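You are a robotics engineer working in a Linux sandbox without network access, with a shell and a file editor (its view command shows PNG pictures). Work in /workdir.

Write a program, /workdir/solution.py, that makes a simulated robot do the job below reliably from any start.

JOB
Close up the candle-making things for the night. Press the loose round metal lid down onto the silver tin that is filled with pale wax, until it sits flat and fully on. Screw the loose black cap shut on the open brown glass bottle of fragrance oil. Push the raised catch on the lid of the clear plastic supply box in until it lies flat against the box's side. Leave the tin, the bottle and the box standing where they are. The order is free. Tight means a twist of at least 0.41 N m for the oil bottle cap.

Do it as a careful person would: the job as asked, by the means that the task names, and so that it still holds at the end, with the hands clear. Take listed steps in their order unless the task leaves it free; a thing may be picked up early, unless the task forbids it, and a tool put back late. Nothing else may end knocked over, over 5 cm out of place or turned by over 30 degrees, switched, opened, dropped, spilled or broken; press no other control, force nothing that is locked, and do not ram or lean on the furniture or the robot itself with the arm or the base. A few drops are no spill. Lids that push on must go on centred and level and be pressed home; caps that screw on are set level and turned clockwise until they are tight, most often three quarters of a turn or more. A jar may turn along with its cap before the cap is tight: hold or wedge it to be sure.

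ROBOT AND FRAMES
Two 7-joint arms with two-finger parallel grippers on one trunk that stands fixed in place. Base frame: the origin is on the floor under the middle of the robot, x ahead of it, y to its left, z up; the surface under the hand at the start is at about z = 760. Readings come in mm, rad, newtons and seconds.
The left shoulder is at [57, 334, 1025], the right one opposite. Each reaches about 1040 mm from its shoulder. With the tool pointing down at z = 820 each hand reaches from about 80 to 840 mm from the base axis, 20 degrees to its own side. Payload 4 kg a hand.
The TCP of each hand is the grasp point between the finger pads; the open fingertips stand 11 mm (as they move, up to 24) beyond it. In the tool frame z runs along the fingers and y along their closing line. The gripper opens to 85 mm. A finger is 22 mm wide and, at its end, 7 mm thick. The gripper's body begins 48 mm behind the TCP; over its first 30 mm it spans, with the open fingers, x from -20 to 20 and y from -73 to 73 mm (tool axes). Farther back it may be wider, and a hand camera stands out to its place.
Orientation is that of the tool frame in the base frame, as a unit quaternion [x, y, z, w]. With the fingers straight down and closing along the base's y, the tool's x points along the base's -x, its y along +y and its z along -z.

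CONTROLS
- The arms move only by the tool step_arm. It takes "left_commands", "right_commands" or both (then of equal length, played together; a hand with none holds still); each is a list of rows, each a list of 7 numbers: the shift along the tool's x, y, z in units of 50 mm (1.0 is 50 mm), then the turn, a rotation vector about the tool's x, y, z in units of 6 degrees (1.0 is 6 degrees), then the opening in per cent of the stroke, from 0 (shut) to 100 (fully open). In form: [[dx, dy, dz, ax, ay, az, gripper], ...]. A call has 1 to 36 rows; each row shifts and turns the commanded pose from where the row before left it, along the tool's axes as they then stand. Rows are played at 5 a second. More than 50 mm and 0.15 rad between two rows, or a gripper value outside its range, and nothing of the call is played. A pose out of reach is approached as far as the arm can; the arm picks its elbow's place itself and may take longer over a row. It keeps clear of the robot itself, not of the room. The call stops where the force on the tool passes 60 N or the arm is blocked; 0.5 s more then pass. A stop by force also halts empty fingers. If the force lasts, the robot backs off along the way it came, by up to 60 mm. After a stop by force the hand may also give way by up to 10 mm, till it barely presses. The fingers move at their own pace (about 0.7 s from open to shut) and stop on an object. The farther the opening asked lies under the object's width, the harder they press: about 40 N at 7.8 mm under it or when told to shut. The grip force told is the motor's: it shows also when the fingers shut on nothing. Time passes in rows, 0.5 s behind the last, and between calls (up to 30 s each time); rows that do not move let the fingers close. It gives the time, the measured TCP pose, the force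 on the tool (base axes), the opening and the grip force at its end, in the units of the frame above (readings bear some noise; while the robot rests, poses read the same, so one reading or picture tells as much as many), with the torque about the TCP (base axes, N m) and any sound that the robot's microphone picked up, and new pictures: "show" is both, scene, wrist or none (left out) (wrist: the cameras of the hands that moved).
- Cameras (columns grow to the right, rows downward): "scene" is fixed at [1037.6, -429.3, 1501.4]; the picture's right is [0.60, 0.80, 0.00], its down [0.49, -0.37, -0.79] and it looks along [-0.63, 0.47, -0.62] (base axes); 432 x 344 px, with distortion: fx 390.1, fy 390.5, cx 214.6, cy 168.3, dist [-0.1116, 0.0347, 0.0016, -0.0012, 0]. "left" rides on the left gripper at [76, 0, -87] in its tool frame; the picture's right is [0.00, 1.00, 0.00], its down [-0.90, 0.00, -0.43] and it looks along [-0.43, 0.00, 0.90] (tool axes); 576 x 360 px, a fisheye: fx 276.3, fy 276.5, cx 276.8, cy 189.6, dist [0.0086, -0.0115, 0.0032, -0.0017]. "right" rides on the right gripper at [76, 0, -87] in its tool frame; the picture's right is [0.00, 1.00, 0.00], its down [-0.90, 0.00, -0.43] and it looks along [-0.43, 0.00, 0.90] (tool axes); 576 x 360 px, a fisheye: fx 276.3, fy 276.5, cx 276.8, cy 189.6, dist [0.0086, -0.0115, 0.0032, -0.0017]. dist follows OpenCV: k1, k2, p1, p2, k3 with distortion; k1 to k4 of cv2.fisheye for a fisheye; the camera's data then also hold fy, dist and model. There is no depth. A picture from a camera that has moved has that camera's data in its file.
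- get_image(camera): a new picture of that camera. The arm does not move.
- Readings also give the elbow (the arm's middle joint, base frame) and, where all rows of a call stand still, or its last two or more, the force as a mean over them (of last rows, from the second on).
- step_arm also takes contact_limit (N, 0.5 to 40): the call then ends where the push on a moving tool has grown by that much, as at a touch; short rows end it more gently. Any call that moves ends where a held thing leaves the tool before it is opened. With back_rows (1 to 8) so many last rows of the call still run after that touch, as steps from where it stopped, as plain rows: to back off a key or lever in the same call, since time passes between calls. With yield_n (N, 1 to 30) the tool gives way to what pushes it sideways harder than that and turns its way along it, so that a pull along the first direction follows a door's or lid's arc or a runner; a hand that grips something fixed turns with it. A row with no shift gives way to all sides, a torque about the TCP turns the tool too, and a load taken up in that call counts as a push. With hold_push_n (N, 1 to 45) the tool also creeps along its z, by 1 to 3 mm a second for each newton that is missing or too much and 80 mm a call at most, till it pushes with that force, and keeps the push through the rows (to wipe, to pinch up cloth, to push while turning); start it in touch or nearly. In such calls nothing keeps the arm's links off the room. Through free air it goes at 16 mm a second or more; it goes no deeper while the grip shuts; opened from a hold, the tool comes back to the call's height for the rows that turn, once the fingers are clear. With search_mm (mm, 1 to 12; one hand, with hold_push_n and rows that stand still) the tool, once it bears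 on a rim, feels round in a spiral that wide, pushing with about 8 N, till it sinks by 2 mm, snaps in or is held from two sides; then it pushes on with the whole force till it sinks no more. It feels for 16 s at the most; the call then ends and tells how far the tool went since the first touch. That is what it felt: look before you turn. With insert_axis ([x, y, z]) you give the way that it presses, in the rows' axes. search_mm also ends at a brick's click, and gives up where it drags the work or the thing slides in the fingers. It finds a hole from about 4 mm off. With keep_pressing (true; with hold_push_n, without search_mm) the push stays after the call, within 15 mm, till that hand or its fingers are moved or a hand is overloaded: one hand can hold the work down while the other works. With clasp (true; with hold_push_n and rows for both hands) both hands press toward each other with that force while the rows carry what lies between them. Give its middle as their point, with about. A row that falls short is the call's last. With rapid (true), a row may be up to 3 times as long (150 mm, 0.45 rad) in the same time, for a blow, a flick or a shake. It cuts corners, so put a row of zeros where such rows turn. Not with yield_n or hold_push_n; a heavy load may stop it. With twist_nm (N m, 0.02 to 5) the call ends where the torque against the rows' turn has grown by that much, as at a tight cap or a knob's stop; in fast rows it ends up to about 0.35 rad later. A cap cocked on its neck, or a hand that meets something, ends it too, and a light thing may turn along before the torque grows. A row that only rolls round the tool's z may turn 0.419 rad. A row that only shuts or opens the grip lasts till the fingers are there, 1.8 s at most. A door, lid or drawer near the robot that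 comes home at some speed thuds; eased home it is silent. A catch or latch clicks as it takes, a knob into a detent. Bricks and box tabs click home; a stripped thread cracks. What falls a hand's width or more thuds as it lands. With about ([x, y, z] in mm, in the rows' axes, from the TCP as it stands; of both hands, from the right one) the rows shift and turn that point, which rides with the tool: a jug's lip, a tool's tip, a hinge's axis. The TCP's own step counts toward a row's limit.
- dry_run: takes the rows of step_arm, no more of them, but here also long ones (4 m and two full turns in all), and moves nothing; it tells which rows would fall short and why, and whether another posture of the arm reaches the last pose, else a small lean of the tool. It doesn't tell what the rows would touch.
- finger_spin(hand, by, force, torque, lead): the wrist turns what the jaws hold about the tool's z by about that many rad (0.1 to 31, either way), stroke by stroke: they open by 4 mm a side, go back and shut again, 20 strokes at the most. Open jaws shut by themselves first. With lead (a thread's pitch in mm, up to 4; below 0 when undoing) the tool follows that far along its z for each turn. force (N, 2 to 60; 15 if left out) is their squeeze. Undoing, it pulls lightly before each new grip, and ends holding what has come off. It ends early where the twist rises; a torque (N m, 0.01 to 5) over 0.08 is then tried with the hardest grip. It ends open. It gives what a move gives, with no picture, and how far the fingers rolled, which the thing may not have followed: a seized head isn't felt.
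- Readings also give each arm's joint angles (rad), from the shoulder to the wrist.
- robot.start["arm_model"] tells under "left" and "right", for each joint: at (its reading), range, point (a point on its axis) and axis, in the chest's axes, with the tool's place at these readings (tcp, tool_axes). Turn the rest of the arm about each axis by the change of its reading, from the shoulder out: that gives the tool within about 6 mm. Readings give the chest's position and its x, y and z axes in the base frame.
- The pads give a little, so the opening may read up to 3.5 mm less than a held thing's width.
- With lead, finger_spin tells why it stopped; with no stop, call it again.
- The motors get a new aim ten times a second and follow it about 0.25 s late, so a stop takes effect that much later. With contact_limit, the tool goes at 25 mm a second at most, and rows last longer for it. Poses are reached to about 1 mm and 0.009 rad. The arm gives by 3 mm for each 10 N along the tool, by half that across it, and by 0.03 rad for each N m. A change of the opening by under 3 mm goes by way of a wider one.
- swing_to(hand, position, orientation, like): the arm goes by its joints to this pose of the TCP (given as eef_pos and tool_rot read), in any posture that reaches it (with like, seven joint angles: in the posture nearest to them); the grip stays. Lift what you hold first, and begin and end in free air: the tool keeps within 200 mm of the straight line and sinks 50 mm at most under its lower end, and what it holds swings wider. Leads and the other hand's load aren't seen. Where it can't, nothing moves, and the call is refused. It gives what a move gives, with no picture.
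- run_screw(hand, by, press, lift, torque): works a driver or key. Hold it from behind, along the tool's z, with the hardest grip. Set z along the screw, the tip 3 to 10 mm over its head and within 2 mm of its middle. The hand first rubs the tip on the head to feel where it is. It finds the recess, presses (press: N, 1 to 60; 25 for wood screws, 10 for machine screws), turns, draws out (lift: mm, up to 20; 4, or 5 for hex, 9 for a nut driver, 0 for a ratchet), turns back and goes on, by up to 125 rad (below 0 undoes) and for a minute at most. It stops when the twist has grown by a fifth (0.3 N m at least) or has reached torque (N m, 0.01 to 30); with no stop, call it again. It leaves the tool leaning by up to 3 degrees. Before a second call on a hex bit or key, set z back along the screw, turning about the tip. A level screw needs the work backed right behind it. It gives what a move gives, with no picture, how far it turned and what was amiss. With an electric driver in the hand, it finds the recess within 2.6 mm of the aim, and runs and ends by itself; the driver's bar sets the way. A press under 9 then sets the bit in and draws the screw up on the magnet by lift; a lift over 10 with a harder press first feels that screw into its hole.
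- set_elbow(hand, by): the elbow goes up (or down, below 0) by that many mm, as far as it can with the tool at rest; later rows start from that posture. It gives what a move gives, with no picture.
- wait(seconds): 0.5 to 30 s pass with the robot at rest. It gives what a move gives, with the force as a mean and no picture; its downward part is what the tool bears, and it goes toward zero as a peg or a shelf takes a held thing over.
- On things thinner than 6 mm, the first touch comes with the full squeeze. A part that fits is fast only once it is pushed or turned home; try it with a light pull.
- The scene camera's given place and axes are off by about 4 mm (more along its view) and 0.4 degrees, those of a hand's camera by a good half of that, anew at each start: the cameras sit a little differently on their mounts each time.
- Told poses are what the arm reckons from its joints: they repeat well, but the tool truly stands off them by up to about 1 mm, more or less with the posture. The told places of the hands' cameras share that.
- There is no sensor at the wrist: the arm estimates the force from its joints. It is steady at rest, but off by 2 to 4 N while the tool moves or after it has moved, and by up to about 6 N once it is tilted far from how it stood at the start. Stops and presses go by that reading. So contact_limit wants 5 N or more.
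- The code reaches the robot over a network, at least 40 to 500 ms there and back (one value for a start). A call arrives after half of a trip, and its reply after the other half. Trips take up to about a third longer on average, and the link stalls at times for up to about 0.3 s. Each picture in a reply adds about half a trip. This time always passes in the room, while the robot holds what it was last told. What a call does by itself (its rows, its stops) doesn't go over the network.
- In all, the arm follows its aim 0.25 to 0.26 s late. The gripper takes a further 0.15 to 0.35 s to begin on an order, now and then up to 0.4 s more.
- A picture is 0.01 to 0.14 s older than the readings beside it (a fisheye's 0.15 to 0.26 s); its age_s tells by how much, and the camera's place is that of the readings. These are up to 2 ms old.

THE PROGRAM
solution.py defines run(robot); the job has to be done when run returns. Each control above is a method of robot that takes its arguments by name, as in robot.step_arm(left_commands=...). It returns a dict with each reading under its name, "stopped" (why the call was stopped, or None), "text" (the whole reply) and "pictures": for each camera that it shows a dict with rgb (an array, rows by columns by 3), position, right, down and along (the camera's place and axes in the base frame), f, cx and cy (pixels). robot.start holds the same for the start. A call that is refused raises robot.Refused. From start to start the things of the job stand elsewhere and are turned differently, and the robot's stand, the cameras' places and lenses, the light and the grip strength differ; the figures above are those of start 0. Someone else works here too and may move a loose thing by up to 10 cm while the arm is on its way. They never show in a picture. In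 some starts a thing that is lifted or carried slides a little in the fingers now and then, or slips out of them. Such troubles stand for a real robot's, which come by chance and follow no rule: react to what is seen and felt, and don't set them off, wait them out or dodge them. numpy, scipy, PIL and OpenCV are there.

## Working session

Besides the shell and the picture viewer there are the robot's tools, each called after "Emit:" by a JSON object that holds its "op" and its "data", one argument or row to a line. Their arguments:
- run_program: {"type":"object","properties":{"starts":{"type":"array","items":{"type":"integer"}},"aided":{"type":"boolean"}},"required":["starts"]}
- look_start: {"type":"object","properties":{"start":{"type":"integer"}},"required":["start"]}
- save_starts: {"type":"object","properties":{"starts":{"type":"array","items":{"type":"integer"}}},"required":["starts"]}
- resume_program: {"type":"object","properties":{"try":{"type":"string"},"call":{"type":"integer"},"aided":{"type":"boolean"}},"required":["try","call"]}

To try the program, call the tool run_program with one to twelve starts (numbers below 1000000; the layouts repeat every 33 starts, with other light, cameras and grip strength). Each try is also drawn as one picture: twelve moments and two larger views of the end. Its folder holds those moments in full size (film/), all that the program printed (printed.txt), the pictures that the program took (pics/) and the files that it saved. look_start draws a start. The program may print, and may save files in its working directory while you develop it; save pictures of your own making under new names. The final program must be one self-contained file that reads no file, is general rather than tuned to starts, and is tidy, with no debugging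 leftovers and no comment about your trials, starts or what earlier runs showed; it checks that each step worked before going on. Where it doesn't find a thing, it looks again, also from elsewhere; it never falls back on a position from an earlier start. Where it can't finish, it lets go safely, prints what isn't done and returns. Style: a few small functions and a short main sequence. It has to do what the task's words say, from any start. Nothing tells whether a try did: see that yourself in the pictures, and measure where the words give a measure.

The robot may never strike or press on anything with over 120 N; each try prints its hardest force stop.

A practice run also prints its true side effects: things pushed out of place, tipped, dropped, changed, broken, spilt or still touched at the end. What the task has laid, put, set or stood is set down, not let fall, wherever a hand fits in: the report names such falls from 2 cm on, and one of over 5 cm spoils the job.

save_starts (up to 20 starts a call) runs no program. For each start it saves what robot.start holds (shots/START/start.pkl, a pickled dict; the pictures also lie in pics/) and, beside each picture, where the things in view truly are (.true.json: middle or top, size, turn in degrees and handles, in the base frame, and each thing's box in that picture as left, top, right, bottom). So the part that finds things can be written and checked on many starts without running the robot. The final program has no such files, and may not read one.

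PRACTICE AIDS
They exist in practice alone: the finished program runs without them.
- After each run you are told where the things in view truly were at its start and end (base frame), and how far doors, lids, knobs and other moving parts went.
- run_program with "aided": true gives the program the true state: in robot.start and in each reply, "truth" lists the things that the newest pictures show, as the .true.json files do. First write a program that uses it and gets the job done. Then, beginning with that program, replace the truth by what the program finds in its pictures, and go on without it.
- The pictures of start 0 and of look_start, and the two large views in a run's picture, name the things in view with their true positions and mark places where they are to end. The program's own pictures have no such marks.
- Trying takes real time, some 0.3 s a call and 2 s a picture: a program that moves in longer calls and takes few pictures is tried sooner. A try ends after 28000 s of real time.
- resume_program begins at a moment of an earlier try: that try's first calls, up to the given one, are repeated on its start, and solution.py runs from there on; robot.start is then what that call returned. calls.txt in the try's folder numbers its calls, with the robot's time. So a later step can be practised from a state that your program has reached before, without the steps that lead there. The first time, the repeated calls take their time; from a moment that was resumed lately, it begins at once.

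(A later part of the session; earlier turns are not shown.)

Emit:
{"op": "run_program", "data": {
  "starts": [270,271,272,274,275,276,277,278,279,280,281,282]
}}

```text
start 270: the program ran to its end; ended at 453 s after 285 calls; force stops 0; side effects: none; picture: runs/083_start270/film.png
truly, at the start (base frame, mm): lavender tin candle middle [715.0, 51.0, 782.0], turned 103.0 degrees; fragrance oil bottle middle [635.0, -55.0, 800.0], turned -162.0 degrees; supply box catch middle [598.0, -270.0, 813.0], turned to 80.0 degrees (shut 0.0, open 80.0); dye bottle cap middle [637.0, -267.0, 805.0], turned -178.0 degrees; dye bottle middle [638.0, -322.0, 805.0], turned -176.0 degrees; dye bottle middle [637.0, -250.0, 805.0], turned -178.0 degrees; supply box lid middle [669.0, -270.0, 829.0], turned to -0.0 degrees (shut 0.0, open 115.0); dye bottle cap middle [639.0, -339.0, 805.0], turned -176.0 degrees; long tealight wick middle [638.0, -198.0, 810.0], turned -90.0 degrees; dye bottle middle [627.0, -266.0, 774.0], turned -178.0 degrees; dye bottle middle [629.0, -327.0, 774.0], turned 3.0 degrees; dye bottle cap middle [630.0, -344.0, 774.0], turned 3.0 degrees; long tealight wick middle [672.0, -310.0, 810.0], turned -90.0 degrees; lift-out tray middle [670.0, -270.0, 804.0], turned -90.0 degrees; dye bottle cap middle [634.0, -222.0, 774.0], turned 172.0 degrees; dye bottle cap middle [682.0, -248.0, 805.0], turned 12.0 degrees
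truly, at the end (base frame, mm): lavender tin candle middle [724.0, 46.0, 782.0], turned 103.0 degrees; fragrance oil bottle middle [636.0, -54.0, 800.0], turned -161.0 degrees; supply box catch middle [607.0, -272.0, 804.0], turned to -0.0 degrees (shut 0.0, open 80.0); dye bottle middle [642.0, -323.0, 805.0], turned -175.0 degrees; dye bottle cap middle [643.0, -340.0, 805.0], turned -175.0 degrees; dye bottle cap middle [641.0, -268.0, 805.0], turned -177.0 degrees; supply box lid middle [673.0, -271.0, 829.0], turned to -0.0 degrees (shut 0.0, open 115.0); dye bottle middle [640.0, -251.0, 805.0], turned -177.0 degrees; dye bottle middle [633.0, -328.0, 774.0], turned 4.0 degrees; dye bottle cap middle [631.0, -284.0, 774.0], turned -177.0 degrees; dye bottle cap middle [634.0, -345.0, 774.0], turned 4.0 degrees; long tealight wick middle [676.0, -311.0, 810.0], turned -89.0 degrees; dye bottle middle [630.0, -267.0, 774.0], turned -177.0 degrees; long tealight wick middle [640.0, -199.0, 810.0], turned -89.0 degrees; lift-out tray middle [673.0, -271.0, 804.0], turned -89.0 degrees; dye bottle cap middle [685.0, -249.0, 805.0], turned 13.0 degrees
truly, parts that move: supply box catch turns from 0 (shut) to 80 (open) degrees: 80 at the start, -0 to 80 on the way, -0 at the end; supply box lid turns from 0 (shut) to 115 (open) degrees: -0 at the start, -0 to -0 on the way, -0 at the end
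Done with pressing the lid on the tin: all round it stands -0.2 to 0.0 mm over its seat
Done with screwing the cap on the bottle: it resists with 0.63 N m
Done with pushing in the box's catch: it lies flat

start 271: the program ran to its end; ended at 629 s after 374 calls; force stops 0; side effects: none; picture: runs/083_start271/film.png
truly, at the start (base frame, mm): lavender tin candle middle [783.0, 149.0, 782.0], turned -172.0 degrees; fragrance oil bottle middle [782.0, 15.0, 800.0], turned -152.0 degrees; supply box catch middle [698.0, -220.0, 813.0], turned to 80.0 degrees (shut 0.0, open 80.0); tin lid middle [680.0, 200.0, 766.0], turned -90.0 degrees; oil bottle cap middle [680.0, 30.0, 766.0], turned -90.0 degrees; dye bottle middle [737.0, -200.0, 805.0], turned -178.0 degrees; dye bottle cap middle [737.0, -217.0, 805.0], turned -178.0 degrees; long tealight wick middle [738.0, -148.0, 810.0], turned -90.0 degrees; dye bottle middle [738.0, -272.0, 805.0], turned -176.0 degrees; supply box lid middle [769.0, -220.0, 829.0], turned to -0.0 degrees (shut 0.0, open 115.0); dye bottle cap middle [739.0, -289.0, 805.0], turned -176.0 degrees; dye bottle middle [727.0, -216.0, 774.0], turned -178.0 degrees
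truly, at the end (base frame, mm): lavender tin candle middle [769.0, 227.0, 782.0], turned -171.0 degrees; fragrance oil bottle middle [783.0, 14.0, 800.0], turned -150.0 degrees; supply box catch middle [708.0, -221.0, 804.0], turned to -0.0 degrees (shut 0.0, open 80.0); dye bottle cap middle [744.0, -289.0, 805.0], turned -175.0 degrees; dye bottle middle [743.0, -272.0, 805.0], turned -175.0 degrees; dye bottle cap middle [742.0, -218.0, 805.0], turned -177.0 degrees; dye bottle cap middle [735.0, -295.0, 774.0], turned 4.0 degrees; dye bottle middle [734.0, -277.0, 774.0], turned 4.0 degrees; dye bottle middle [741.0, -200.0, 805.0], turned -177.0 degrees; dye bottle cap middle [732.0, -234.0, 774.0], turned -177.0 degrees; supply box lid middle [774.0, -220.0, 829.0], turned to -0.0 degrees (shut 0.0, open 115.0); dye bottle middle [731.0, -217.0, 774.0], turned -177.0 degrees; tin lid middle [769.0, 227.0, 802.0], turned -81.0 degrees; long tealight wick middle [777.0, -260.0, 810.0], turned -89.0 degrees; dye bottle cap middle [763.0, -298.0, 774.0], turned 3.0 degrees; dye bottle middle [762.0, -281.0, 774.0], turned 3.0 degrees
truly, parts that move: supply box catch turns from 0 (shut) to 80 (open) degrees: 80 at the start, -0 to 80 on the way, -0 at the end; supply box lid turns from 0 (shut) to 115 (open) degrees: -0 at the start, -0 to -0 on the way, -0 at the end
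Trouble with pressing the lid on the tin: the tin is not where it seemed to be
Done with screwing the cap on the bottle: it resists with 0.62 N m
Done with pushing in the box's catch: it lies flat
Done with pressing the lid on the tin: all round it stands 1.2 to 1.3 mm over its seat

start 272: the program ran to its end; ended at 492 s after 295 calls; force stops 0; side effects: none; picture: runs/083_start272/film.png
truly, at the start (base frame, mm): lavender tin candle middle [727.0, 262.0, 782.0], turned 26.0 degrees; fragrance oil bottle middle [599.0, -60.0, 800.0], turned -80.0 degrees; supply box catch middle [648.0, -220.0, 813.0], turned to 80.0 degrees (shut 0.0, open 80.0); dye bottle middle [687.0, -199.0, 805.0], turned -178.0 degrees; dye bottle cap middle [687.0, -217.0, 805.0], turned -178.0 degrees; long tealight wick middle [688.0, -148.0, 810.0], turned -90.0 degrees; dye bottle middle [688.0, -271.0, 805.0], turned -176.0 degrees; supply box lid middle [719.0, -220.0, 829.0], turned to -0.0 degrees (shut 0.0, open 115.0); dye bottle cap middle [689.0, -289.0, 805.0], turned -176.0 degrees; dye bottle middle [677.0, -215.0, 774.0], turned -178.0 degrees; tin lid middle [630.0, 200.0, 766.0], turned -90.0 degrees; dye bottle cap middle [684.0, -172.0, 774.0], turned 172.0 degrees; dye bottle middle [687.0, -155.0, 774.0], turned 172.0 degrees; dye bottle middle [679.0, -276.0, 774.0], turned 3.0 degrees; dye bottle middle [729.0, -181.0, 805.0], turned 12.0 degrees; lift-out tray middle [720.0, -220.0, 804.0], turned -90.0 degrees
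truly, at the end (base frame, mm): lavender tin candle middle [733.0, 260.0, 782.0], turned 26.0 degrees; fragrance oil bottle middle [599.0, -63.0, 800.0], turned -94.0 degrees; supply box catch middle [657.0, -223.0, 804.0], turned to -0.0 degrees (shut 0.0, open 80.0); dye bottle cap middle [694.0, -291.0, 805.0], turned -174.0 degrees; dye bottle middle [693.0, -273.0, 805.0], turned -174.0 degrees; dye bottle cap middle [691.0, -219.0, 805.0], turned -176.0 degrees; dye bottle cap middle [686.0, -296.0, 774.0], turned 5.0 degrees; supply box lid middle [722.0, -221.0, 829.0], turned to -0.0 degrees (shut 0.0, open 115.0); dye bottle middle [684.0, -279.0, 774.0], turned 5.0 degrees; dye bottle middle [690.0, -202.0, 805.0], turned -176.0 degrees; dye bottle cap middle [681.0, -235.0, 774.0], turned -176.0 degrees; oil bottle cap middle [599.0, -63.0, 837.0], turned -104.0 degrees; long tealight wick middle [727.0, -261.0, 810.0], turned -88.0 degrees; dye bottle middle [680.0, -218.0, 774.0], turned -176.0 degrees; tin lid middle [733.0, 260.0, 800.0], turned -94.0 degrees; dye bottle cap middle [713.0, -299.0, 774.0], turned 4.0 degrees
truly, parts that move: supply box catch turns from 0 (shut) to 80 (open) degrees: 80 at the start, -0 to 80 on the way, -0 at the end; supply box lid turns from 0 (shut) to 115 (open) degrees: -0 at the start, -0 to -0 on the way, -0 at the end
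Done with pressing the lid on the tin: all round it stands -0.0 to 0.1 mm over its seat
Done with screwing the cap on the bottle: it resists with 0.63 N m
Done with pushing in the box's catch: it lies flat

start 274: the program ran to its end; ended at 608 s after 320 calls; force stops 0; side effects: none; picture: runs/083_start274/film.png
truly, at the start (base frame, mm): lavender tin candle middle [828.0, 285.0, 782.0], turned -20.0 degrees; fragrance oil bottle middle [819.0, 156.0, 800.0], turned -49.0 degrees; supply box catch middle [698.0, -220.0, 813.0], turned to 80.0 degrees (shut 0.0, open 80.0); dye bottle middle [737.0, -200.0, 805.0], turned -178.0 degrees; long tealight wick middle [738.0, -148.0, 810.0], turned -90.0 degrees; dye bottle cap middle [737.0, -217.0, 805.0], turned -178.0 degrees; supply box lid middle [769.0, -220.0, 829.0], turned to -0.0 degrees (shut 0.0, open 115.0); dye bottle middle [738.0, -272.0, 805.0], turned -176.0 degrees; dye bottle middle [727.0, -216.0, 774.0], turned -178.0 degrees; dye bottle cap middle [734.0, -172.0, 774.0], turned 172.0 degrees; dye bottle middle [737.0, -155.0, 774.0], turned 172.0 degrees; dye bottle cap middle [727.0, -233.0, 774.0], turned -178.0 degrees; dye bottle cap middle [739.0, -289.0, 805.0], turned -176.0 degrees; dye bottle middle [779.0, -181.0, 805.0], turned 12.0 degrees; dye bottle cap middle [782.0, -198.0, 805.0], turned 12.0 degrees; dye bottle middle [729.0, -277.0, 774.0], turned 3.0 degrees
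truly, at the end (base frame, mm): lavender tin candle middle [840.0, 284.0, 782.0], turned -20.0 degrees; fragrance oil bottle middle [817.0, 154.0, 800.0], turned -58.0 degrees; supply box catch middle [708.0, -221.0, 804.0], turned to -0.0 degrees (shut 0.0, open 80.0); dye bottle cap middle [744.0, -289.0, 805.0], turned -175.0 degrees; dye bottle middle [742.0, -272.0, 805.0], turned -175.0 degrees; dye bottle cap middle [741.0, -217.0, 805.0], turned -177.0 degrees; dye bottle cap middle [735.0, -294.0, 774.0], turned 4.0 degrees; dye bottle middle [734.0, -277.0, 774.0], turned 4.0 degrees; dye bottle middle [740.0, -200.0, 805.0], turned -177.0 degrees; supply box lid middle [773.0, -220.0, 829.0], turned to -0.0 degrees (shut 0.0, open 115.0); dye bottle cap middle [731.0, -234.0, 774.0], turned -177.0 degrees; dye bottle middle [731.0, -216.0, 774.0], turned -177.0 degrees; long tealight wick middle [776.0, -260.0, 810.0], turned -89.0 degrees; dye bottle cap middle [762.0, -298.0, 774.0], turned 3.0 degrees; dye bottle middle [762.0, -281.0, 774.0], turned 3.0 degrees; long tealight wick middle [741.0, -149.0, 810.0], turned -89.0 degrees
truly, parts that move: supply box catch turns from 0 (shut) to 80 (open) degrees: 80 at the start, -0 to 80 on the way, -0 at the end; supply box lid turns from 0 (shut) to 115 (open) degrees: -0 at the start, -0 to -0 on the way, -0 at the end
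Done with pressing the lid on the tin: all round it stands 0.6 to 0.9 mm over its seat
Done with screwing the cap on the bottle: it resists with 0.71 N m
Done with pushing in the box's catch: it lies flat

start 275: the program ran to its end; ended at 457 s after 298 calls; force stops 0; side effects: none; picture: runs/083_start275/film.png
truly, at the start (base frame, mm): lavender tin candle middle [765.0, 158.0, 782.0], turned -174.0 degrees; fragrance oil bottle middle [718.0, -91.0, 800.0], turned 162.0 degrees; supply box catch middle [698.0, -270.0, 813.0], turned to 80.0 degrees (shut 0.0, open 80.0); dye bottle middle [737.0, -250.0, 805.0], turned -178.0 degrees; dye bottle cap middle [737.0, -267.0, 805.0], turned -178.0 degrees; dye bottle middle [738.0, -322.0, 805.0], turned -176.0 degrees; supply box lid middle [769.0, -270.0, 829.0], turned to -0.0 degrees (shut 0.0, open 115.0); long tealight wick middle [738.0, -198.0, 810.0], turned -90.0 degrees; dye bottle cap middle [739.0, -339.0, 805.0], turned -176.0 degrees; dye bottle middle [727.0, -266.0, 774.0], turned -178.0 degrees; dye bottle cap middle [727.0, -283.0, 774.0], turned -178.0 degrees; dye bottle middle [729.0, -327.0, 774.0], turned 3.0 degrees; dye bottle cap middle [734.0, -222.0, 774.0], turned 172.0 degrees; dye bottle middle [737.0, -205.0, 774.0], turned 172.0 degrees; dye bottle cap middle [730.0, -344.0, 774.0], turned 3.0 degrees; dye bottle middle [779.0, -231.0, 805.0], turned 12.0 degrees
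truly, at the end (base frame, mm): lavender tin candle middle [773.0, 156.0, 782.0], turned -175.0 degrees; fragrance oil bottle middle [718.0, -93.0, 800.0], turned 163.0 degrees; supply box catch middle [707.0, -272.0, 804.0], turned to -0.0 degrees (shut 0.0, open 80.0); dye bottle middle [742.0, -323.0, 805.0], turned -175.0 degrees; dye bottle cap middle [743.0, -340.0, 805.0], turned -175.0 degrees; dye bottle cap middle [741.0, -268.0, 805.0], turned -177.0 degrees; dye bottle middle [740.0, -251.0, 805.0], turned -177.0 degrees; supply box lid middle [773.0, -271.0, 829.0], turned to -0.0 degrees (shut 0.0, open 115.0); dye bottle middle [733.0, -328.0, 774.0], turned 4.0 degrees; dye bottle cap middle [731.0, -284.0, 774.0], turned -177.0 degrees; dye bottle cap middle [734.0, -345.0, 774.0], turned 4.0 degrees; dye bottle middle [730.0, -267.0, 774.0], turned -177.0 degrees; long tealight wick middle [740.0, -199.0, 810.0], turned -89.0 degrees; long tealight wick middle [776.0, -311.0, 810.0], turned -89.0 degrees; dye bottle cap middle [737.0, -224.0, 774.0], turned 173.0 degrees; lift-out tray middle [773.0, -271.0, 804.0], turned -89.0 degrees
truly, parts that move: supply box catch turns from 0 (shut) to 80 (open) degrees: 80 at the start, -0 to 80 on the way, -0 at the end; supply box lid turns from 0 (shut) to 115 (open) degrees: -0 at the start, -0 to -0 on the way, -0 at the end
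Done with pressing the lid on the tin: all round it stands -0.2 to 0.0 mm over its seat
Done with screwing the cap on the bottle: it resists with 0.63 N m
Done with pushing in the box's catch: it lies flat

start 276: the program ran to its end; ended at 457 s after 295 calls; force stops 0; side effects: none; picture: runs/083_start276/film.png
truly, at the start (base frame, mm): lavender tin candle middle [728.0, 180.0, 782.0], turned -177.0 degrees; fragrance oil bottle middle [621.0, -7.0, 800.0], turned 53.0 degrees; supply box catch middle [598.0, -170.0, 813.0], turned to 80.0 degrees (shut 0.0, open 80.0); dye bottle middle [638.0, -222.0, 805.0], turned -176.0 degrees; dye bottle cap middle [637.0, -167.0, 805.0], turned -178.0 degrees; dye bottle middle [637.0, -150.0, 805.0], turned -178.0 degrees; dye bottle cap middle [639.0, -239.0, 805.0], turned -176.0 degrees; supply box lid middle [669.0, -170.0, 829.0], turned to -0.0 degrees (shut 0.0, open 115.0); long tealight wick middle [638.0, -98.0, 810.0], turned -90.0 degrees; dye bottle cap middle [627.0, -183.0, 774.0], turned -178.0 degrees; dye bottle middle [627.0, -166.0, 774.0], turned -178.0 degrees; dye bottle middle [629.0, -227.0, 774.0], turned 3.0 degrees; dye bottle cap middle [630.0, -244.0, 774.0], turned 3.0 degrees; lift-out tray middle [670.0, -170.0, 804.0], turned -90.0 degrees; dye bottle cap middle [634.0, -122.0, 774.0], turned 172.0 degrees; dye bottle cap middle [682.0, -148.0, 805.0], turned 12.0 degrees
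truly, at the end (base frame, mm): lavender tin candle middle [734.0, 179.0, 782.0], turned -178.0 degrees; fragrance oil bottle middle [620.0, -5.0, 800.0], turned 54.0 degrees; supply box catch middle [608.0, -172.0, 804.0], turned to -0.0 degrees (shut 0.0, open 80.0); dye bottle cap middle [645.0, -240.0, 805.0], turned -175.0 degrees; dye bottle middle [643.0, -223.0, 805.0], turned -175.0 degrees; dye bottle cap middle [636.0, -245.0, 774.0], turned 5.0 degrees; dye bottle middle [635.0, -228.0, 774.0], turned 4.0 degrees; supply box lid middle [673.0, -171.0, 829.0], turned to -0.0 degrees (shut 0.0, open 115.0); dye bottle cap middle [641.0, -168.0, 805.0], turned -177.0 degrees; long tealight wick middle [677.0, -211.0, 810.0], turned -88.0 degrees; dye bottle cap middle [663.0, -249.0, 774.0], turned 4.0 degrees; dye bottle middle [640.0, -151.0, 805.0], turned -177.0 degrees; dye bottle cap middle [631.0, -184.0, 774.0], turned -177.0 degrees; dye bottle middle [662.0, -232.0, 774.0], turned 3.0 degrees; long tealight wick middle [705.0, -232.0, 810.0], turned -89.0 degrees; dye bottle middle [630.0, -167.0, 774.0], turned -177.0 degrees
truly, parts that move: supply box catch turns from 0 (shut) to 80 (open) degrees: 80 at the start, -0 to 80 on the way, -0 at the end; supply box lid turns from 0 (shut) to 115 (open) degrees: -0 at the start, -0 to -0 on the way, -0 at the end
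Done with pressing the lid on the tin: all round it stands -0.1 to 0.3 mm over its seat
Done with screwing the cap on the bottle: it resists with 0.64 N m
Done with pushing in the box's catch: it lies flat

start 277: the program ran to its end; ended at 461 s after 282 calls; force stops 0; side effects: none; picture: runs/083_start277/film.png
truly, at the start (base frame, mm): lavender tin candle middle [721.0, 278.0, 782.0], turned 91.0 degrees; fragrance oil bottle middle [640.0, 91.0, 800.0], turned 127.0 degrees; supply box catch middle [648.0, -220.0, 813.0], turned to 80.0 degrees (shut 0.0, open 80.0); dye bottle middle [687.0, -200.0, 805.0], turned -178.0 degrees; long tealight wick middle [688.0, -148.0, 810.0], turned -90.0 degrees; dye bottle cap middle [687.0, -217.0, 805.0], turned -178.0 degrees; supply box lid middle [719.0, -220.0, 829.0], turned to -0.0 degrees (shut 0.0, open 115.0); dye bottle middle [688.0, -272.0, 805.0], turned -176.0 degrees; dye bottle middle [677.0, -216.0, 774.0], turned -178.0 degrees; dye bottle cap middle [684.0, -172.0, 774.0], turned 172.0 degrees; dye bottle middle [687.0, -155.0, 774.0], turned 172.0 degrees; dye bottle middle [729.0, -181.0, 805.0], turned 12.0 degrees; dye bottle cap middle [689.0, -289.0, 805.0], turned -176.0 degrees; dye bottle cap middle [677.0, -233.0, 774.0], turned -178.0 degrees; dye bottle cap middle [732.0, -198.0, 805.0], turned 12.0 degrees; lift-out tray middle [720.0, -220.0, 804.0], turned -90.0 degrees
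truly, at the end (base frame, mm): lavender tin candle middle [728.0, 276.0, 782.0], turned 89.0 degrees; fragrance oil bottle middle [641.0, 91.0, 800.0], turned 128.0 degrees; supply box catch middle [657.0, -222.0, 804.0], turned to -0.0 degrees (shut 0.0, open 80.0); dye bottle cap middle [693.0, -290.0, 805.0], turned -175.0 degrees; dye bottle middle [692.0, -273.0, 805.0], turned -175.0 degrees; dye bottle cap middle [691.0, -218.0, 805.0], turned -177.0 degrees; dye bottle cap middle [684.0, -295.0, 774.0], turned 4.0 degrees; dye bottle middle [683.0, -278.0, 774.0], turned 4.0 degrees; supply box lid middle [723.0, -221.0, 829.0], turned to -0.0 degrees (shut 0.0, open 115.0); dye bottle middle [690.0, -201.0, 805.0], turned -177.0 degrees; dye bottle cap middle [681.0, -234.0, 774.0], turned -177.0 degrees; oil bottle cap middle [641.0, 91.0, 837.0], turned -100.0 degrees; tin lid middle [728.0, 276.0, 800.0], turned -90.0 degrees; long tealight wick middle [726.0, -261.0, 810.0], turned -89.0 degrees; dye bottle middle [680.0, -217.0, 774.0], turned -177.0 degrees; dye bottle cap middle [712.0, -299.0, 774.0], turned 3.0 degrees
truly, parts that move: supply box catch turns from 0 (shut) to 80 (open) degrees: 80 at the start, -0 to 80 on the way, -0 at the end; supply box lid turns from 0 (shut) to 115 (open) degrees: -0 at the start, -0 to -0 on the way, -0 at the end
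Done with pressing the lid on the tin: all round it stands -0.2 to -0.0 mm over its seat
Done with screwing the cap on the bottle: it resists with 0.60 N m
Done with pushing in the box's catch: it lies flat

start 278: the program ran to its end; ended at 594 s after 342 calls; force stops 0; side effects: none; picture: runs/083_start278/film.png
truly, at the start (base frame, mm): lavender tin candle middle [582.0, 300.0, 782.0], turned -151.0 degrees; fragrance oil bottle middle [795.0, 12.0, 800.0], turned -55.0 degrees; supply box catch middle [648.0, -220.0, 813.0], turned to 80.0 degrees (shut 0.0, open 80.0); dye bottle middle [687.0, -200.0, 805.0], turned -178.0 degrees; dye bottle cap middle [687.0, -217.0, 805.0], turned -178.0 degrees; long tealight wick middle [688.0, -148.0, 810.0], turned -90.0 degrees; supply box lid middle [719.0, -220.0, 829.0], turned to -0.0 degrees (shut 0.0, open 115.0); dye bottle middle [688.0, -272.0, 805.0], turned -176.0 degrees; dye bottle middle [677.0, -216.0, 774.0], turned -178.0 degrees; dye bottle cap middle [684.0, -172.0, 774.0], turned 172.0 degrees; dye bottle cap middle [689.0, -289.0, 805.0], turned -176.0 degrees; dye bottle cap middle [677.0, -233.0, 774.0], turned -178.0 degrees; dye bottle middle [687.0, -155.0, 774.0], turned 172.0 degrees; dye bottle middle [729.0, -181.0, 805.0], turned 12.0 degrees; tin lid middle [630.0, 200.0, 766.0], turned -90.0 degrees; dye bottle cap middle [732.0, -198.0, 805.0], turned 12.0 degrees
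truly, at the end (base frame, mm): lavender tin candle middle [660.0, 281.0, 782.0], turned -149.0 degrees; fragrance oil bottle middle [795.0, 12.0, 800.0], turned -56.0 degrees; supply box catch middle [657.0, -222.0, 804.0], turned to -0.0 degrees (shut 0.0, open 80.0); tin lid middle [660.0, 281.0, 800.0], turned -149.0 degrees; dye bottle cap middle [694.0, -290.0, 805.0], turned -174.0 degrees; dye bottle middle [692.0, -273.0, 805.0], turned -174.0 degrees; dye bottle cap middle [690.0, -218.0, 805.0], turned -176.0 degrees; dye bottle cap middle [685.0, -295.0, 774.0], turned 5.0 degrees; dye bottle middle [684.0, -278.0, 774.0], turned 5.0 degrees; supply box lid middle [723.0, -220.0, 829.0], turned to -0.0 degrees (shut 0.0, open 115.0); dye bottle middle [689.0, -201.0, 805.0], turned -176.0 degrees; dye bottle cap middle [681.0, -234.0, 774.0], turned -176.0 degrees; long tealight wick middle [726.0, -260.0, 810.0], turned -88.0 degrees; dye bottle middle [680.0, -217.0, 774.0], turned -176.0 degrees; dye bottle cap middle [713.0, -298.0, 774.0], turned 4.0 degrees; dye bottle middle [712.0, -281.0, 774.0], turned 4.0 degrees
truly, parts that move: supply box catch turns from 0 (shut) to 80 (open) degrees: 80 at the start, -0 to 80 on the way, -0 at the end; supply box lid turns from 0 (shut) to 115 (open) degrees: -0 at the start, -0 to -0 on the way, -0 at the end
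Done with pressing the lid on the tin: all round it stands 0.1 to 0.3 mm over its seat
Done with screwing the cap on the bottle: it resists with 0.69 N m
Done with pushing in the box's catch: it lies flat

start 279: the program ran to its end; ended at 558 s after 294 calls; force stops 0; side effects: none; picture: runs/083_start279/film.png
truly, at the start (base frame, mm): lavender tin candle middle [724.0, 134.0, 782.0], turned -177.0 degrees; fragrance oil bottle middle [693.0, 45.0, 800.0], turned 167.0 degrees; supply box catch middle [648.0, -270.0, 813.0], turned to 80.0 degrees (shut 0.0, open 80.0); dye bottle cap middle [687.0, -267.0, 805.0], turned -178.0 degrees; dye bottle middle [688.0, -322.0, 805.0], turned -176.0 degrees; dye bottle middle [687.0, -250.0, 805.0], turned -178.0 degrees; dye bottle cap middle [689.0, -339.0, 805.0], turned -176.0 degrees; supply box lid middle [719.0, -270.0, 829.0], turned to -0.0 degrees (shut 0.0, open 115.0); long tealight wick middle [688.0, -198.0, 810.0], turned -90.0 degrees; dye bottle cap middle [677.0, -283.0, 774.0], turned -178.0 degrees; dye bottle middle [677.0, -266.0, 774.0], turned -178.0 degrees; dye bottle middle [679.0, -327.0, 774.0], turned 3.0 degrees; dye bottle cap middle [680.0, -344.0, 774.0], turned 3.0 degrees; dye bottle cap middle [684.0, -222.0, 774.0], turned 172.0 degrees; long tealight wick middle [722.0, -310.0, 810.0], turned -90.0 degrees; lift-out tray middle [720.0, -270.0, 804.0], turned -90.0 degrees
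truly, at the end (base frame, mm): lavender tin candle middle [733.0, 129.0, 782.0], turned -177.0 degrees; fragrance oil bottle middle [693.0, 45.0, 800.0], turned 158.0 degrees; supply box catch middle [657.0, -272.0, 804.0], turned to -0.0 degrees (shut 0.0, open 80.0); dye bottle middle [690.0, -323.0, 805.0], turned -176.0 degrees; dye bottle cap middle [692.0, -340.0, 805.0], turned -176.0 degrees; dye bottle cap middle [690.0, -268.0, 805.0], turned -177.0 degrees; dye bottle middle [689.0, -251.0, 805.0], turned -177.0 degrees; supply box lid middle [722.0, -271.0, 829.0], turned to -0.0 degrees (shut 0.0, open 115.0); dye bottle middle [682.0, -328.0, 774.0], turned 4.0 degrees; dye bottle cap middle [680.0, -284.0, 774.0], turned -177.0 degrees; dye bottle cap middle [683.0, -345.0, 774.0], turned 4.0 degrees; dye bottle middle [679.0, -267.0, 774.0], turned -177.0 degrees; long tealight wick middle [690.0, -199.0, 810.0], turned -89.0 degrees; long tealight wick middle [725.0, -311.0, 810.0], turned -89.0 degrees; lift-out tray middle [723.0, -271.0, 804.0], turned -89.0 degrees; dye bottle middle [710.0, -332.0, 774.0], turned 3.0 degrees
truly, parts that move: supply box catch turns from 0 (shut) to 80 (open) degrees: 80 at the start, -0 to 80 on the way, -0 at the end; supply box lid turns from 0 (shut) to 115 (open) degrees: -0 at the start, -0 to -0 on the way, -0 at the end
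Done with pressing the lid on the tin: all round it stands -0.0 to 0.2 mm over its seat
Done with screwing the cap on the bottle: it resists with 0.68 N m
Done with pushing in the box's catch: it lies flat

start 280: the program ran to its end; ended at 491 s after 304 calls; force stops 0; side effects: none; picture: runs/083_start280/film.png
truly, at the start (base frame, mm): lavender tin candle middle [688.0, 236.0, 782.0], turned -177.0 degrees; fragrance oil bottle middle [834.0, -122.0, 800.0], turned 16.0 degrees; supply box catch middle [698.0, -270.0, 813.0], turned to 80.0 degrees (shut 0.0, open 80.0)
truly, at the end (base frame, mm): lavender tin candle middle [694.0, 236.0, 782.0], turned -177.0 degrees; fragrance oil bottle middle [836.0, -122.0, 800.0], turned 19.0 degrees; supply box catch middle [708.0, -272.0, 804.0], turned to 0.2 degrees (shut 0.0, open 80.0); tin lid middle [694.0, 236.0, 800.0], turned -177.0 degrees; dye bottle middle [742.0, -322.0, 805.0], turned -175.0 degrees; dye bottle cap middle [744.0, -339.0, 805.0], turned -175.0 degrees; dye bottle cap middle [741.0, -267.0, 805.0], turned -177.0 degrees; dye bottle middle [740.0, -250.0, 805.0], turned -177.0 degrees; supply box lid middle [773.0, -270.0, 829.0], turned to -0.0 degrees (shut 0.0, open 115.0); dye bottle middle [734.0, -327.0, 774.0], turned 4.0 degrees; dye bottle cap middle [731.0, -284.0, 774.0], turned -177.0 degrees; dye bottle cap middle [735.0, -345.0, 774.0], turned 4.0 degrees; dye bottle middle [730.0, -266.0, 774.0], turned -177.0 degrees; long tealight wick middle [740.0, -199.0, 810.0], turned -88.0 degrees; long tealight wick middle [777.0, -310.0, 810.0], turned -88.0 degrees; dye bottle cap middle [737.0, -223.0, 774.0], turned 173.0 degrees
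truly, parts that move: supply box catch turns from 0 (shut) to 80 (open) degrees: 80 at the start, -0 to 80 on the way, 0.2 at the end; supply box lid turns from 0 (shut) to 115 (open) degrees: -0 at the start, -0 to -0 on the way, -0 at the end
Done with pressing the lid on the tin: all round it stands -0.1 to 0.2 mm over its seat
Done with screwing the cap on the bottle: it resists with 0.66 N m
Done with pushing in the box's catch: it lies flat

start 281: the program ran to its end; ended at 436 s after 283 calls; force stops 0; side effects: none; picture: runs/083_start281/film.png
truly, at the start (base frame, mm): lavender tin candle middle [776.0, 194.0, 782.0], turned 174.0 degrees; fragrance oil bottle middle [722.0, 57.0, 800.0], turned -97.0 degrees; supply box catch middle [648.0, -220.0, 813.0], turned to 80.0 degrees (shut 0.0, open 80.0); dye bottle middle [687.0, -200.0, 805.0], turned -178.0 degrees; dye bottle cap middle [687.0, -217.0, 805.0], turned -178.0 degrees; long tealight wick middle [688.0, -148.0, 810.0], turned -90.0 degrees; supply box lid middle [719.0, -220.0, 829.0], turned to -0.0 degrees (shut 0.0, open 115.0); dye bottle middle [688.0, -272.0, 805.0], turned -176.0 degrees; dye bottle cap middle [689.0, -289.0, 805.0], turned -176.0 degrees; dye bottle middle [677.0, -216.0, 774.0], turned -178.0 degrees; dye bottle cap middle [677.0, -233.0, 774.0], turned -178.0 degrees; dye bottle cap middle [684.0, -172.0, 774.0], turned 172.0 degrees; dye bottle middle [687.0, -155.0, 774.0], turned 172.0 degrees; dye bottle middle [729.0, -181.0, 805.0], turned 12.0 degrees; dye bottle middle [679.0, -277.0, 774.0], turned 3.0 degrees; dye bottle cap middle [732.0, -198.0, 805.0], turned 12.0 degrees
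truly, at the end (base frame, mm): lavender tin candle middle [786.0, 193.0, 782.0], turned 175.0 degrees; fragrance oil bottle middle [721.0, 59.0, 800.0], turned -95.0 degrees; supply box catch middle [658.0, -222.0, 804.0], turned to -0.0 degrees (shut 0.0, open 80.0); dye bottle cap middle [693.0, -290.0, 805.0], turned -176.0 degrees; dye bottle middle [692.0, -273.0, 805.0], turned -176.0 degrees; dye bottle cap middle [691.0, -218.0, 805.0], turned -177.0 degrees; dye bottle cap middle [684.0, -295.0, 774.0], turned 4.0 degrees; dye bottle middle [683.0, -278.0, 774.0], turned 4.0 degrees; supply box lid middle [724.0, -221.0, 829.0], turned to -0.0 degrees (shut 0.0, open 115.0); dye bottle middle [691.0, -201.0, 805.0], turned -177.0 degrees; dye bottle cap middle [681.0, -234.0, 774.0], turned -177.0 degrees; long tealight wick middle [727.0, -261.0, 810.0], turned -89.0 degrees; dye bottle middle [681.0, -217.0, 774.0], turned -177.0 degrees; dye bottle cap middle [712.0, -299.0, 774.0], turned 3.0 degrees; dye bottle middle [711.0, -282.0, 774.0], turned 3.0 degrees; lift-out tray middle [724.0, -221.0, 804.0], turned -89.0 degrees
truly, parts that move: supply box catch turns from 0 (shut) to 80 (open) degrees: 80 at the start, -0 to 80 on the way, -0 at the end; supply box lid turns from 0 (shut) to 115 (open) degrees: -0 at the start, -0 to -0 on the way, -0 at the end
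Done with pressing the lid on the tin: all round it stands -0.8 to -0.6 mm over its seat
Done with screwing the cap on the bottle: it resists with 0.60 N m
Done with pushing in the box's catch: it lies flat

start 282: the program ran to its end; ended at 548 s after 283 calls; force stops 0; side effects: none; picture: runs/083_start282/film.png
truly, at the start (base frame, mm): lavender tin candle middle [619.0, 248.0, 782.0], turned -111.0 degrees; fragrance oil bottle middle [607.0, 74.0, 800.0], turned 124.0 degrees; supply box catch middle [648.0, -270.0, 813.0], turned to 80.0 degrees (shut 0.0, open 80.0); dye bottle middle [687.0, -250.0, 805.0], turned -178.0 degrees; dye bottle cap middle [687.0, -267.0, 805.0], turned -178.0 degrees; long tealight wick middle [688.0, -198.0, 810.0], turned -90.0 degrees; supply box lid middle [719.0, -270.0, 829.0], turned to -0.0 degrees (shut 0.0, open 115.0); dye bottle middle [688.0, -322.0, 805.0], turned -176.0 degrees; dye bottle cap middle [689.0, -339.0, 805.0], turned -176.0 degrees; dye bottle middle [677.0, -266.0, 774.0], turned -178.0 degrees; dye bottle cap middle [684.0, -222.0, 774.0], turned 172.0 degrees; dye bottle middle [687.0, -205.0, 774.0], turned 172.0 degrees; dye bottle middle [729.0, -231.0, 805.0], turned 12.0 degrees; dye bottle middle [679.0, -327.0, 774.0], turned 3.0 degrees; dye bottle cap middle [732.0, -248.0, 805.0], turned 12.0 degrees; lift-out tray middle [720.0, -270.0, 804.0], turned -90.0 degrees
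truly, at the end (base frame, mm): lavender tin candle middle [623.0, 246.0, 782.0], turned -110.0 degrees; fragrance oil bottle middle [606.0, 74.0, 800.0], turned 123.0 degrees; supply box catch middle [657.0, -271.0, 804.0], turned to -0.0 degrees (shut 0.0, open 80.0); tin lid middle [623.0, 246.0, 800.0], turned -20.0 degrees; dye bottle middle [692.0, -322.0, 805.0], turned -176.0 degrees; dye bottle cap middle [693.0, -339.0, 805.0], turned -176.0 degrees; dye bottle cap middle [691.0, -268.0, 805.0], turned -178.0 degrees; dye bottle middle [690.0, -250.0, 805.0], turned -178.0 degrees; supply box lid middle [723.0, -271.0, 829.0], turned to -0.0 degrees (shut 0.0, open 115.0); dye bottle middle [683.0, -327.0, 774.0], turned 4.0 degrees; dye bottle cap middle [681.0, -284.0, 774.0], turned -177.0 degrees; dye bottle cap middle [684.0, -345.0, 774.0], turned 4.0 degrees; dye bottle middle [680.0, -266.0, 774.0], turned -177.0 degrees; long tealight wick middle [691.0, -199.0, 810.0], turned -89.0 degrees; oil bottle cap middle [606.0, 74.0, 837.0], turned -79.0 degrees; long tealight wick middle [726.0, -311.0, 810.0], turned -89.0 degrees
truly, parts that move: supply box catch turns from 0 (shut) to 80 (open) degrees: 80 at the start, -0 to 80 on the way, -0 at the end; supply box lid turns from 0 (shut) to 115 (open) degrees: -0 at the start, -0 to -0 on the way, -0 at the end
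Done with pressing the lid on the tin: all round it stands -0.7 to -0.5 mm over its seat
Done with screwing the cap on the bottle: it resists with 0.60 N m
Done with pushing in the box's catch: it lies flat
```

```bash
cd /workdir; grep -h -A3 "^precheck" runs/05[4-9]*/log.txt runs/0[67]*/log.txt | grep -v "^--" | cut -c1-150 | head -70; tail -45 runs/083_start271/calls.txt | tr '\n' ';'
```

```text
precheck 3.7
   >> [85] heard: snap
pressed -0.0 snap
[98] heights 15.0 [-0.4 -0.1 -0.   0.2]  lid [660, 275, 800] y-149 t0; candle [660, 275, 782] y-148 t0; cap [630, 30, 766] y-90 t0; bottle [795, 12, 8
precheck 3.9
   >> [71] heard: snap
pressed 0.1 snap
[84] heights 15.0 [-0.1 -0.  -0.   0.2]  lid [694, 235, 800] y-147 t0; candle [694, 235, 782] y-178 t0; cap [680, -20, 766] y-90 t0; bottle [834, -122
precheck 4.0
   >> [71] heard: snap
pressed 0.1 snap
[84] heights 15.0 [0.2 0.1 0.2 0.1]  lid [783, 192, 800] y-96 t0; candle [783, 192, 782] y174 t0; cap [630, 30, 766] y-90 t0; bottle [722, 57, 800] y-
precheck 3.3
   >> [71] heard: snap
pressed 0.1 snap
[84] heights 15.0 [ 0.2  0.1 -0.1  0.2]  lid [623, 246, 800] y-22 t0; candle [623, 246, 782] y-112 t0; cap [630, -20, 766] y-90 t0; bottle [607, 74, 8
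precheck 3.1
   >> [71] heard: snap
pressed 0.3 snap
[84] heights 15.0 [ 0.4  0.2  0.2 -0. ]  lid [723, 299, 800] y-69 t0; candle [723, 299, 782] y-99 t0; cap [630, 30, 766] y-90 t0; bottle [758, 95, 800
precheck 3.6
   >> [72] heard: snap
pressed -0.4 snap
[85] heights 15.0 [-0.6 -0.3 -0.3 -0.2]  lid [781, 331, 800] y-95 t0; candle [780, 331, 782] y115 t0; bottle [682, 25, 800] y85 t0; catch [656, -170, 
precheck 4.7
   >> [93] heard: snap
pressed -0.2 snap
[106] heights 15.0 [-0.2 -0.4 -0.3 -0.4]  lid [713, 314, 800] y-87 t0; candle [713, 314, 782] y-57 t0; cap [630, 80, 766] y-90 t0; bottle [692, -21, 8
precheck 4.2
   >> [73] heard: snap
pressed -0.4 snap
[86] heights 15.0 [-0.1 -0.1 -0.4 -0.3]  lid [763, 87, 800] y-53 t0; candle [763, 87, 782] y-173 t0; cap [630, -20, 766] y-90 t0; bottle [693, 45, 800
precheck 3.4
   >> [84] heard: snap
pressed -0.5 snap
[97] heights 15.0 [-0.6 -0.4 -0.8 -0.6]  lid [842, 289, 800] y-90 t0; candle [842, 289, 782] y89 t0; cap [680, 80, 766] y-90 t0; bottle [680, 20, 800]
precheck 3.7
pressed -40.7 None
!! Trouble with pressing the lid on the tin: the lid is not on the tin
survey | tin 0.88/0.23 e3 | box 0.80/0.45 e3 | bottle 0.84/0.34 e2 | lid 0.24/0.23 e100 | cap 0.99/0.46 e0
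precheck 4.1
pressed -15.6 None
!! Trouble with pressing the lid on the tin: the lid is not on the tin
survey | tin 0.89/0.25 e2 | box 0.80/0.41 e3 | bottle 0.83/0.33 e3 | lid 0.24/0.22 e542 | cap 0.99/0.47 e2
precheck 2.9
pressed -15.6 None
!! Trouble with pressing the lid on the tin: the lid is not on the tin
survey | tin 0.90/0.23 e1 | box 0.83/0.47 e3 | bottle 0.83/0.33 e2 | lid 0.24/0.22 e100 | cap 0.99/0.50 e2
precheck 4.5
pressed -15.7 None
!! Trouble with pressing the lid on the tin: the lid is not on the tin
survey | tin 0.91/0.27 e4 | box 0.82/0.40 e3 | bottle 0.83/0.31 e3 | lid 0.23/0.22 e102 | cap 0.98/0.45 e2
precheck 3.8
pressed -15.6 None
!! Trouble with pressing the lid on the tin: the lid is not on the tin
survey | tin 0.92/0.24 e4 | box 0.85/0.41 e3 | bottle 0.83/0.34 e2 | lid 0.23/0.22 e102 | cap 0.99/0.45 e2
precheck 3.8
pressed -15.4 None
!! Trouble with pressing the lid on the tin: the lid is not on the tin
survey | tin 0.91/0.24 e4 | box 0.83/0.42 e3 | bottle 0.83/0.27 e2 | lid 0.24/0.23 e542 | cap 0.98/0.44 e2
precheck 3.9
pressed -8.7 None
!! Trouble with pressing the lid on the tin: the lid is not on the tin
survey | tin 0.90/0.25 e3 | box 0.81/0.42 e3 | bottle 0.83/0.34 e3 | lid 0.23/0.22 e102 | cap 0.98/0.43 e2
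precheck 3.0
pressed -9.3 None
!! Trouble with pressing the lid on the tin: the lid is not on the tin
survey | tin 0.92/0.24 e1 | box 0.80/0.45 e3 | bottle 0.85/0.37 e2 | lid 0.24/0.22 e102 | cap 0.99/0.48 e2
precheck 3.2
pressed -4.8 None
330 549.3 s step_arm;331 550.5 s step_arm;332 552.8 s step_arm;333 554.5 s step_arm;334 556.0 s step_arm;335 557.2 s step_arm;336 559.4 s step_arm;337 561.6 s step_arm;338 562.9 s step_arm;339 563.2 s get_image;340 564.9 s step_arm;341 566.8 s step_arm;342 567.1 s get_image;343 568.5 s step_arm;344 572.3 s step_arm;345 573.7 s step_arm;346 580.0 s step_arm;347 581.1 s step_arm;348 582.8 s step_arm;349 584.5 s step_arm;350 586.1 s step_arm;351 587.4 s step_arm;352 587.7 s get_image;353 589.9 s step_arm;354 591.0 s step_arm;355 592.4 s step_arm;356 593.8 s step_arm;357 597.0 s step_arm;358 598.4 s step_arm;359 599.7 s step_arm;360 602.9 s step_arm;361 604.2 s step_arm;362 605.5 s step_arm;363 608.4 s step_arm;364 610.0 s step_arm;365 611.3 s step_arm;366 614.2 s step_arm;367 615.6 s step_arm;368 616.7 s step_arm;369 619.7 s step_arm;370 621.3 s step_arm;371 623.5 s step_arm;372 625.0 s step_arm;373 627.9 s step_arm;374 629.1 s swing_to;
```

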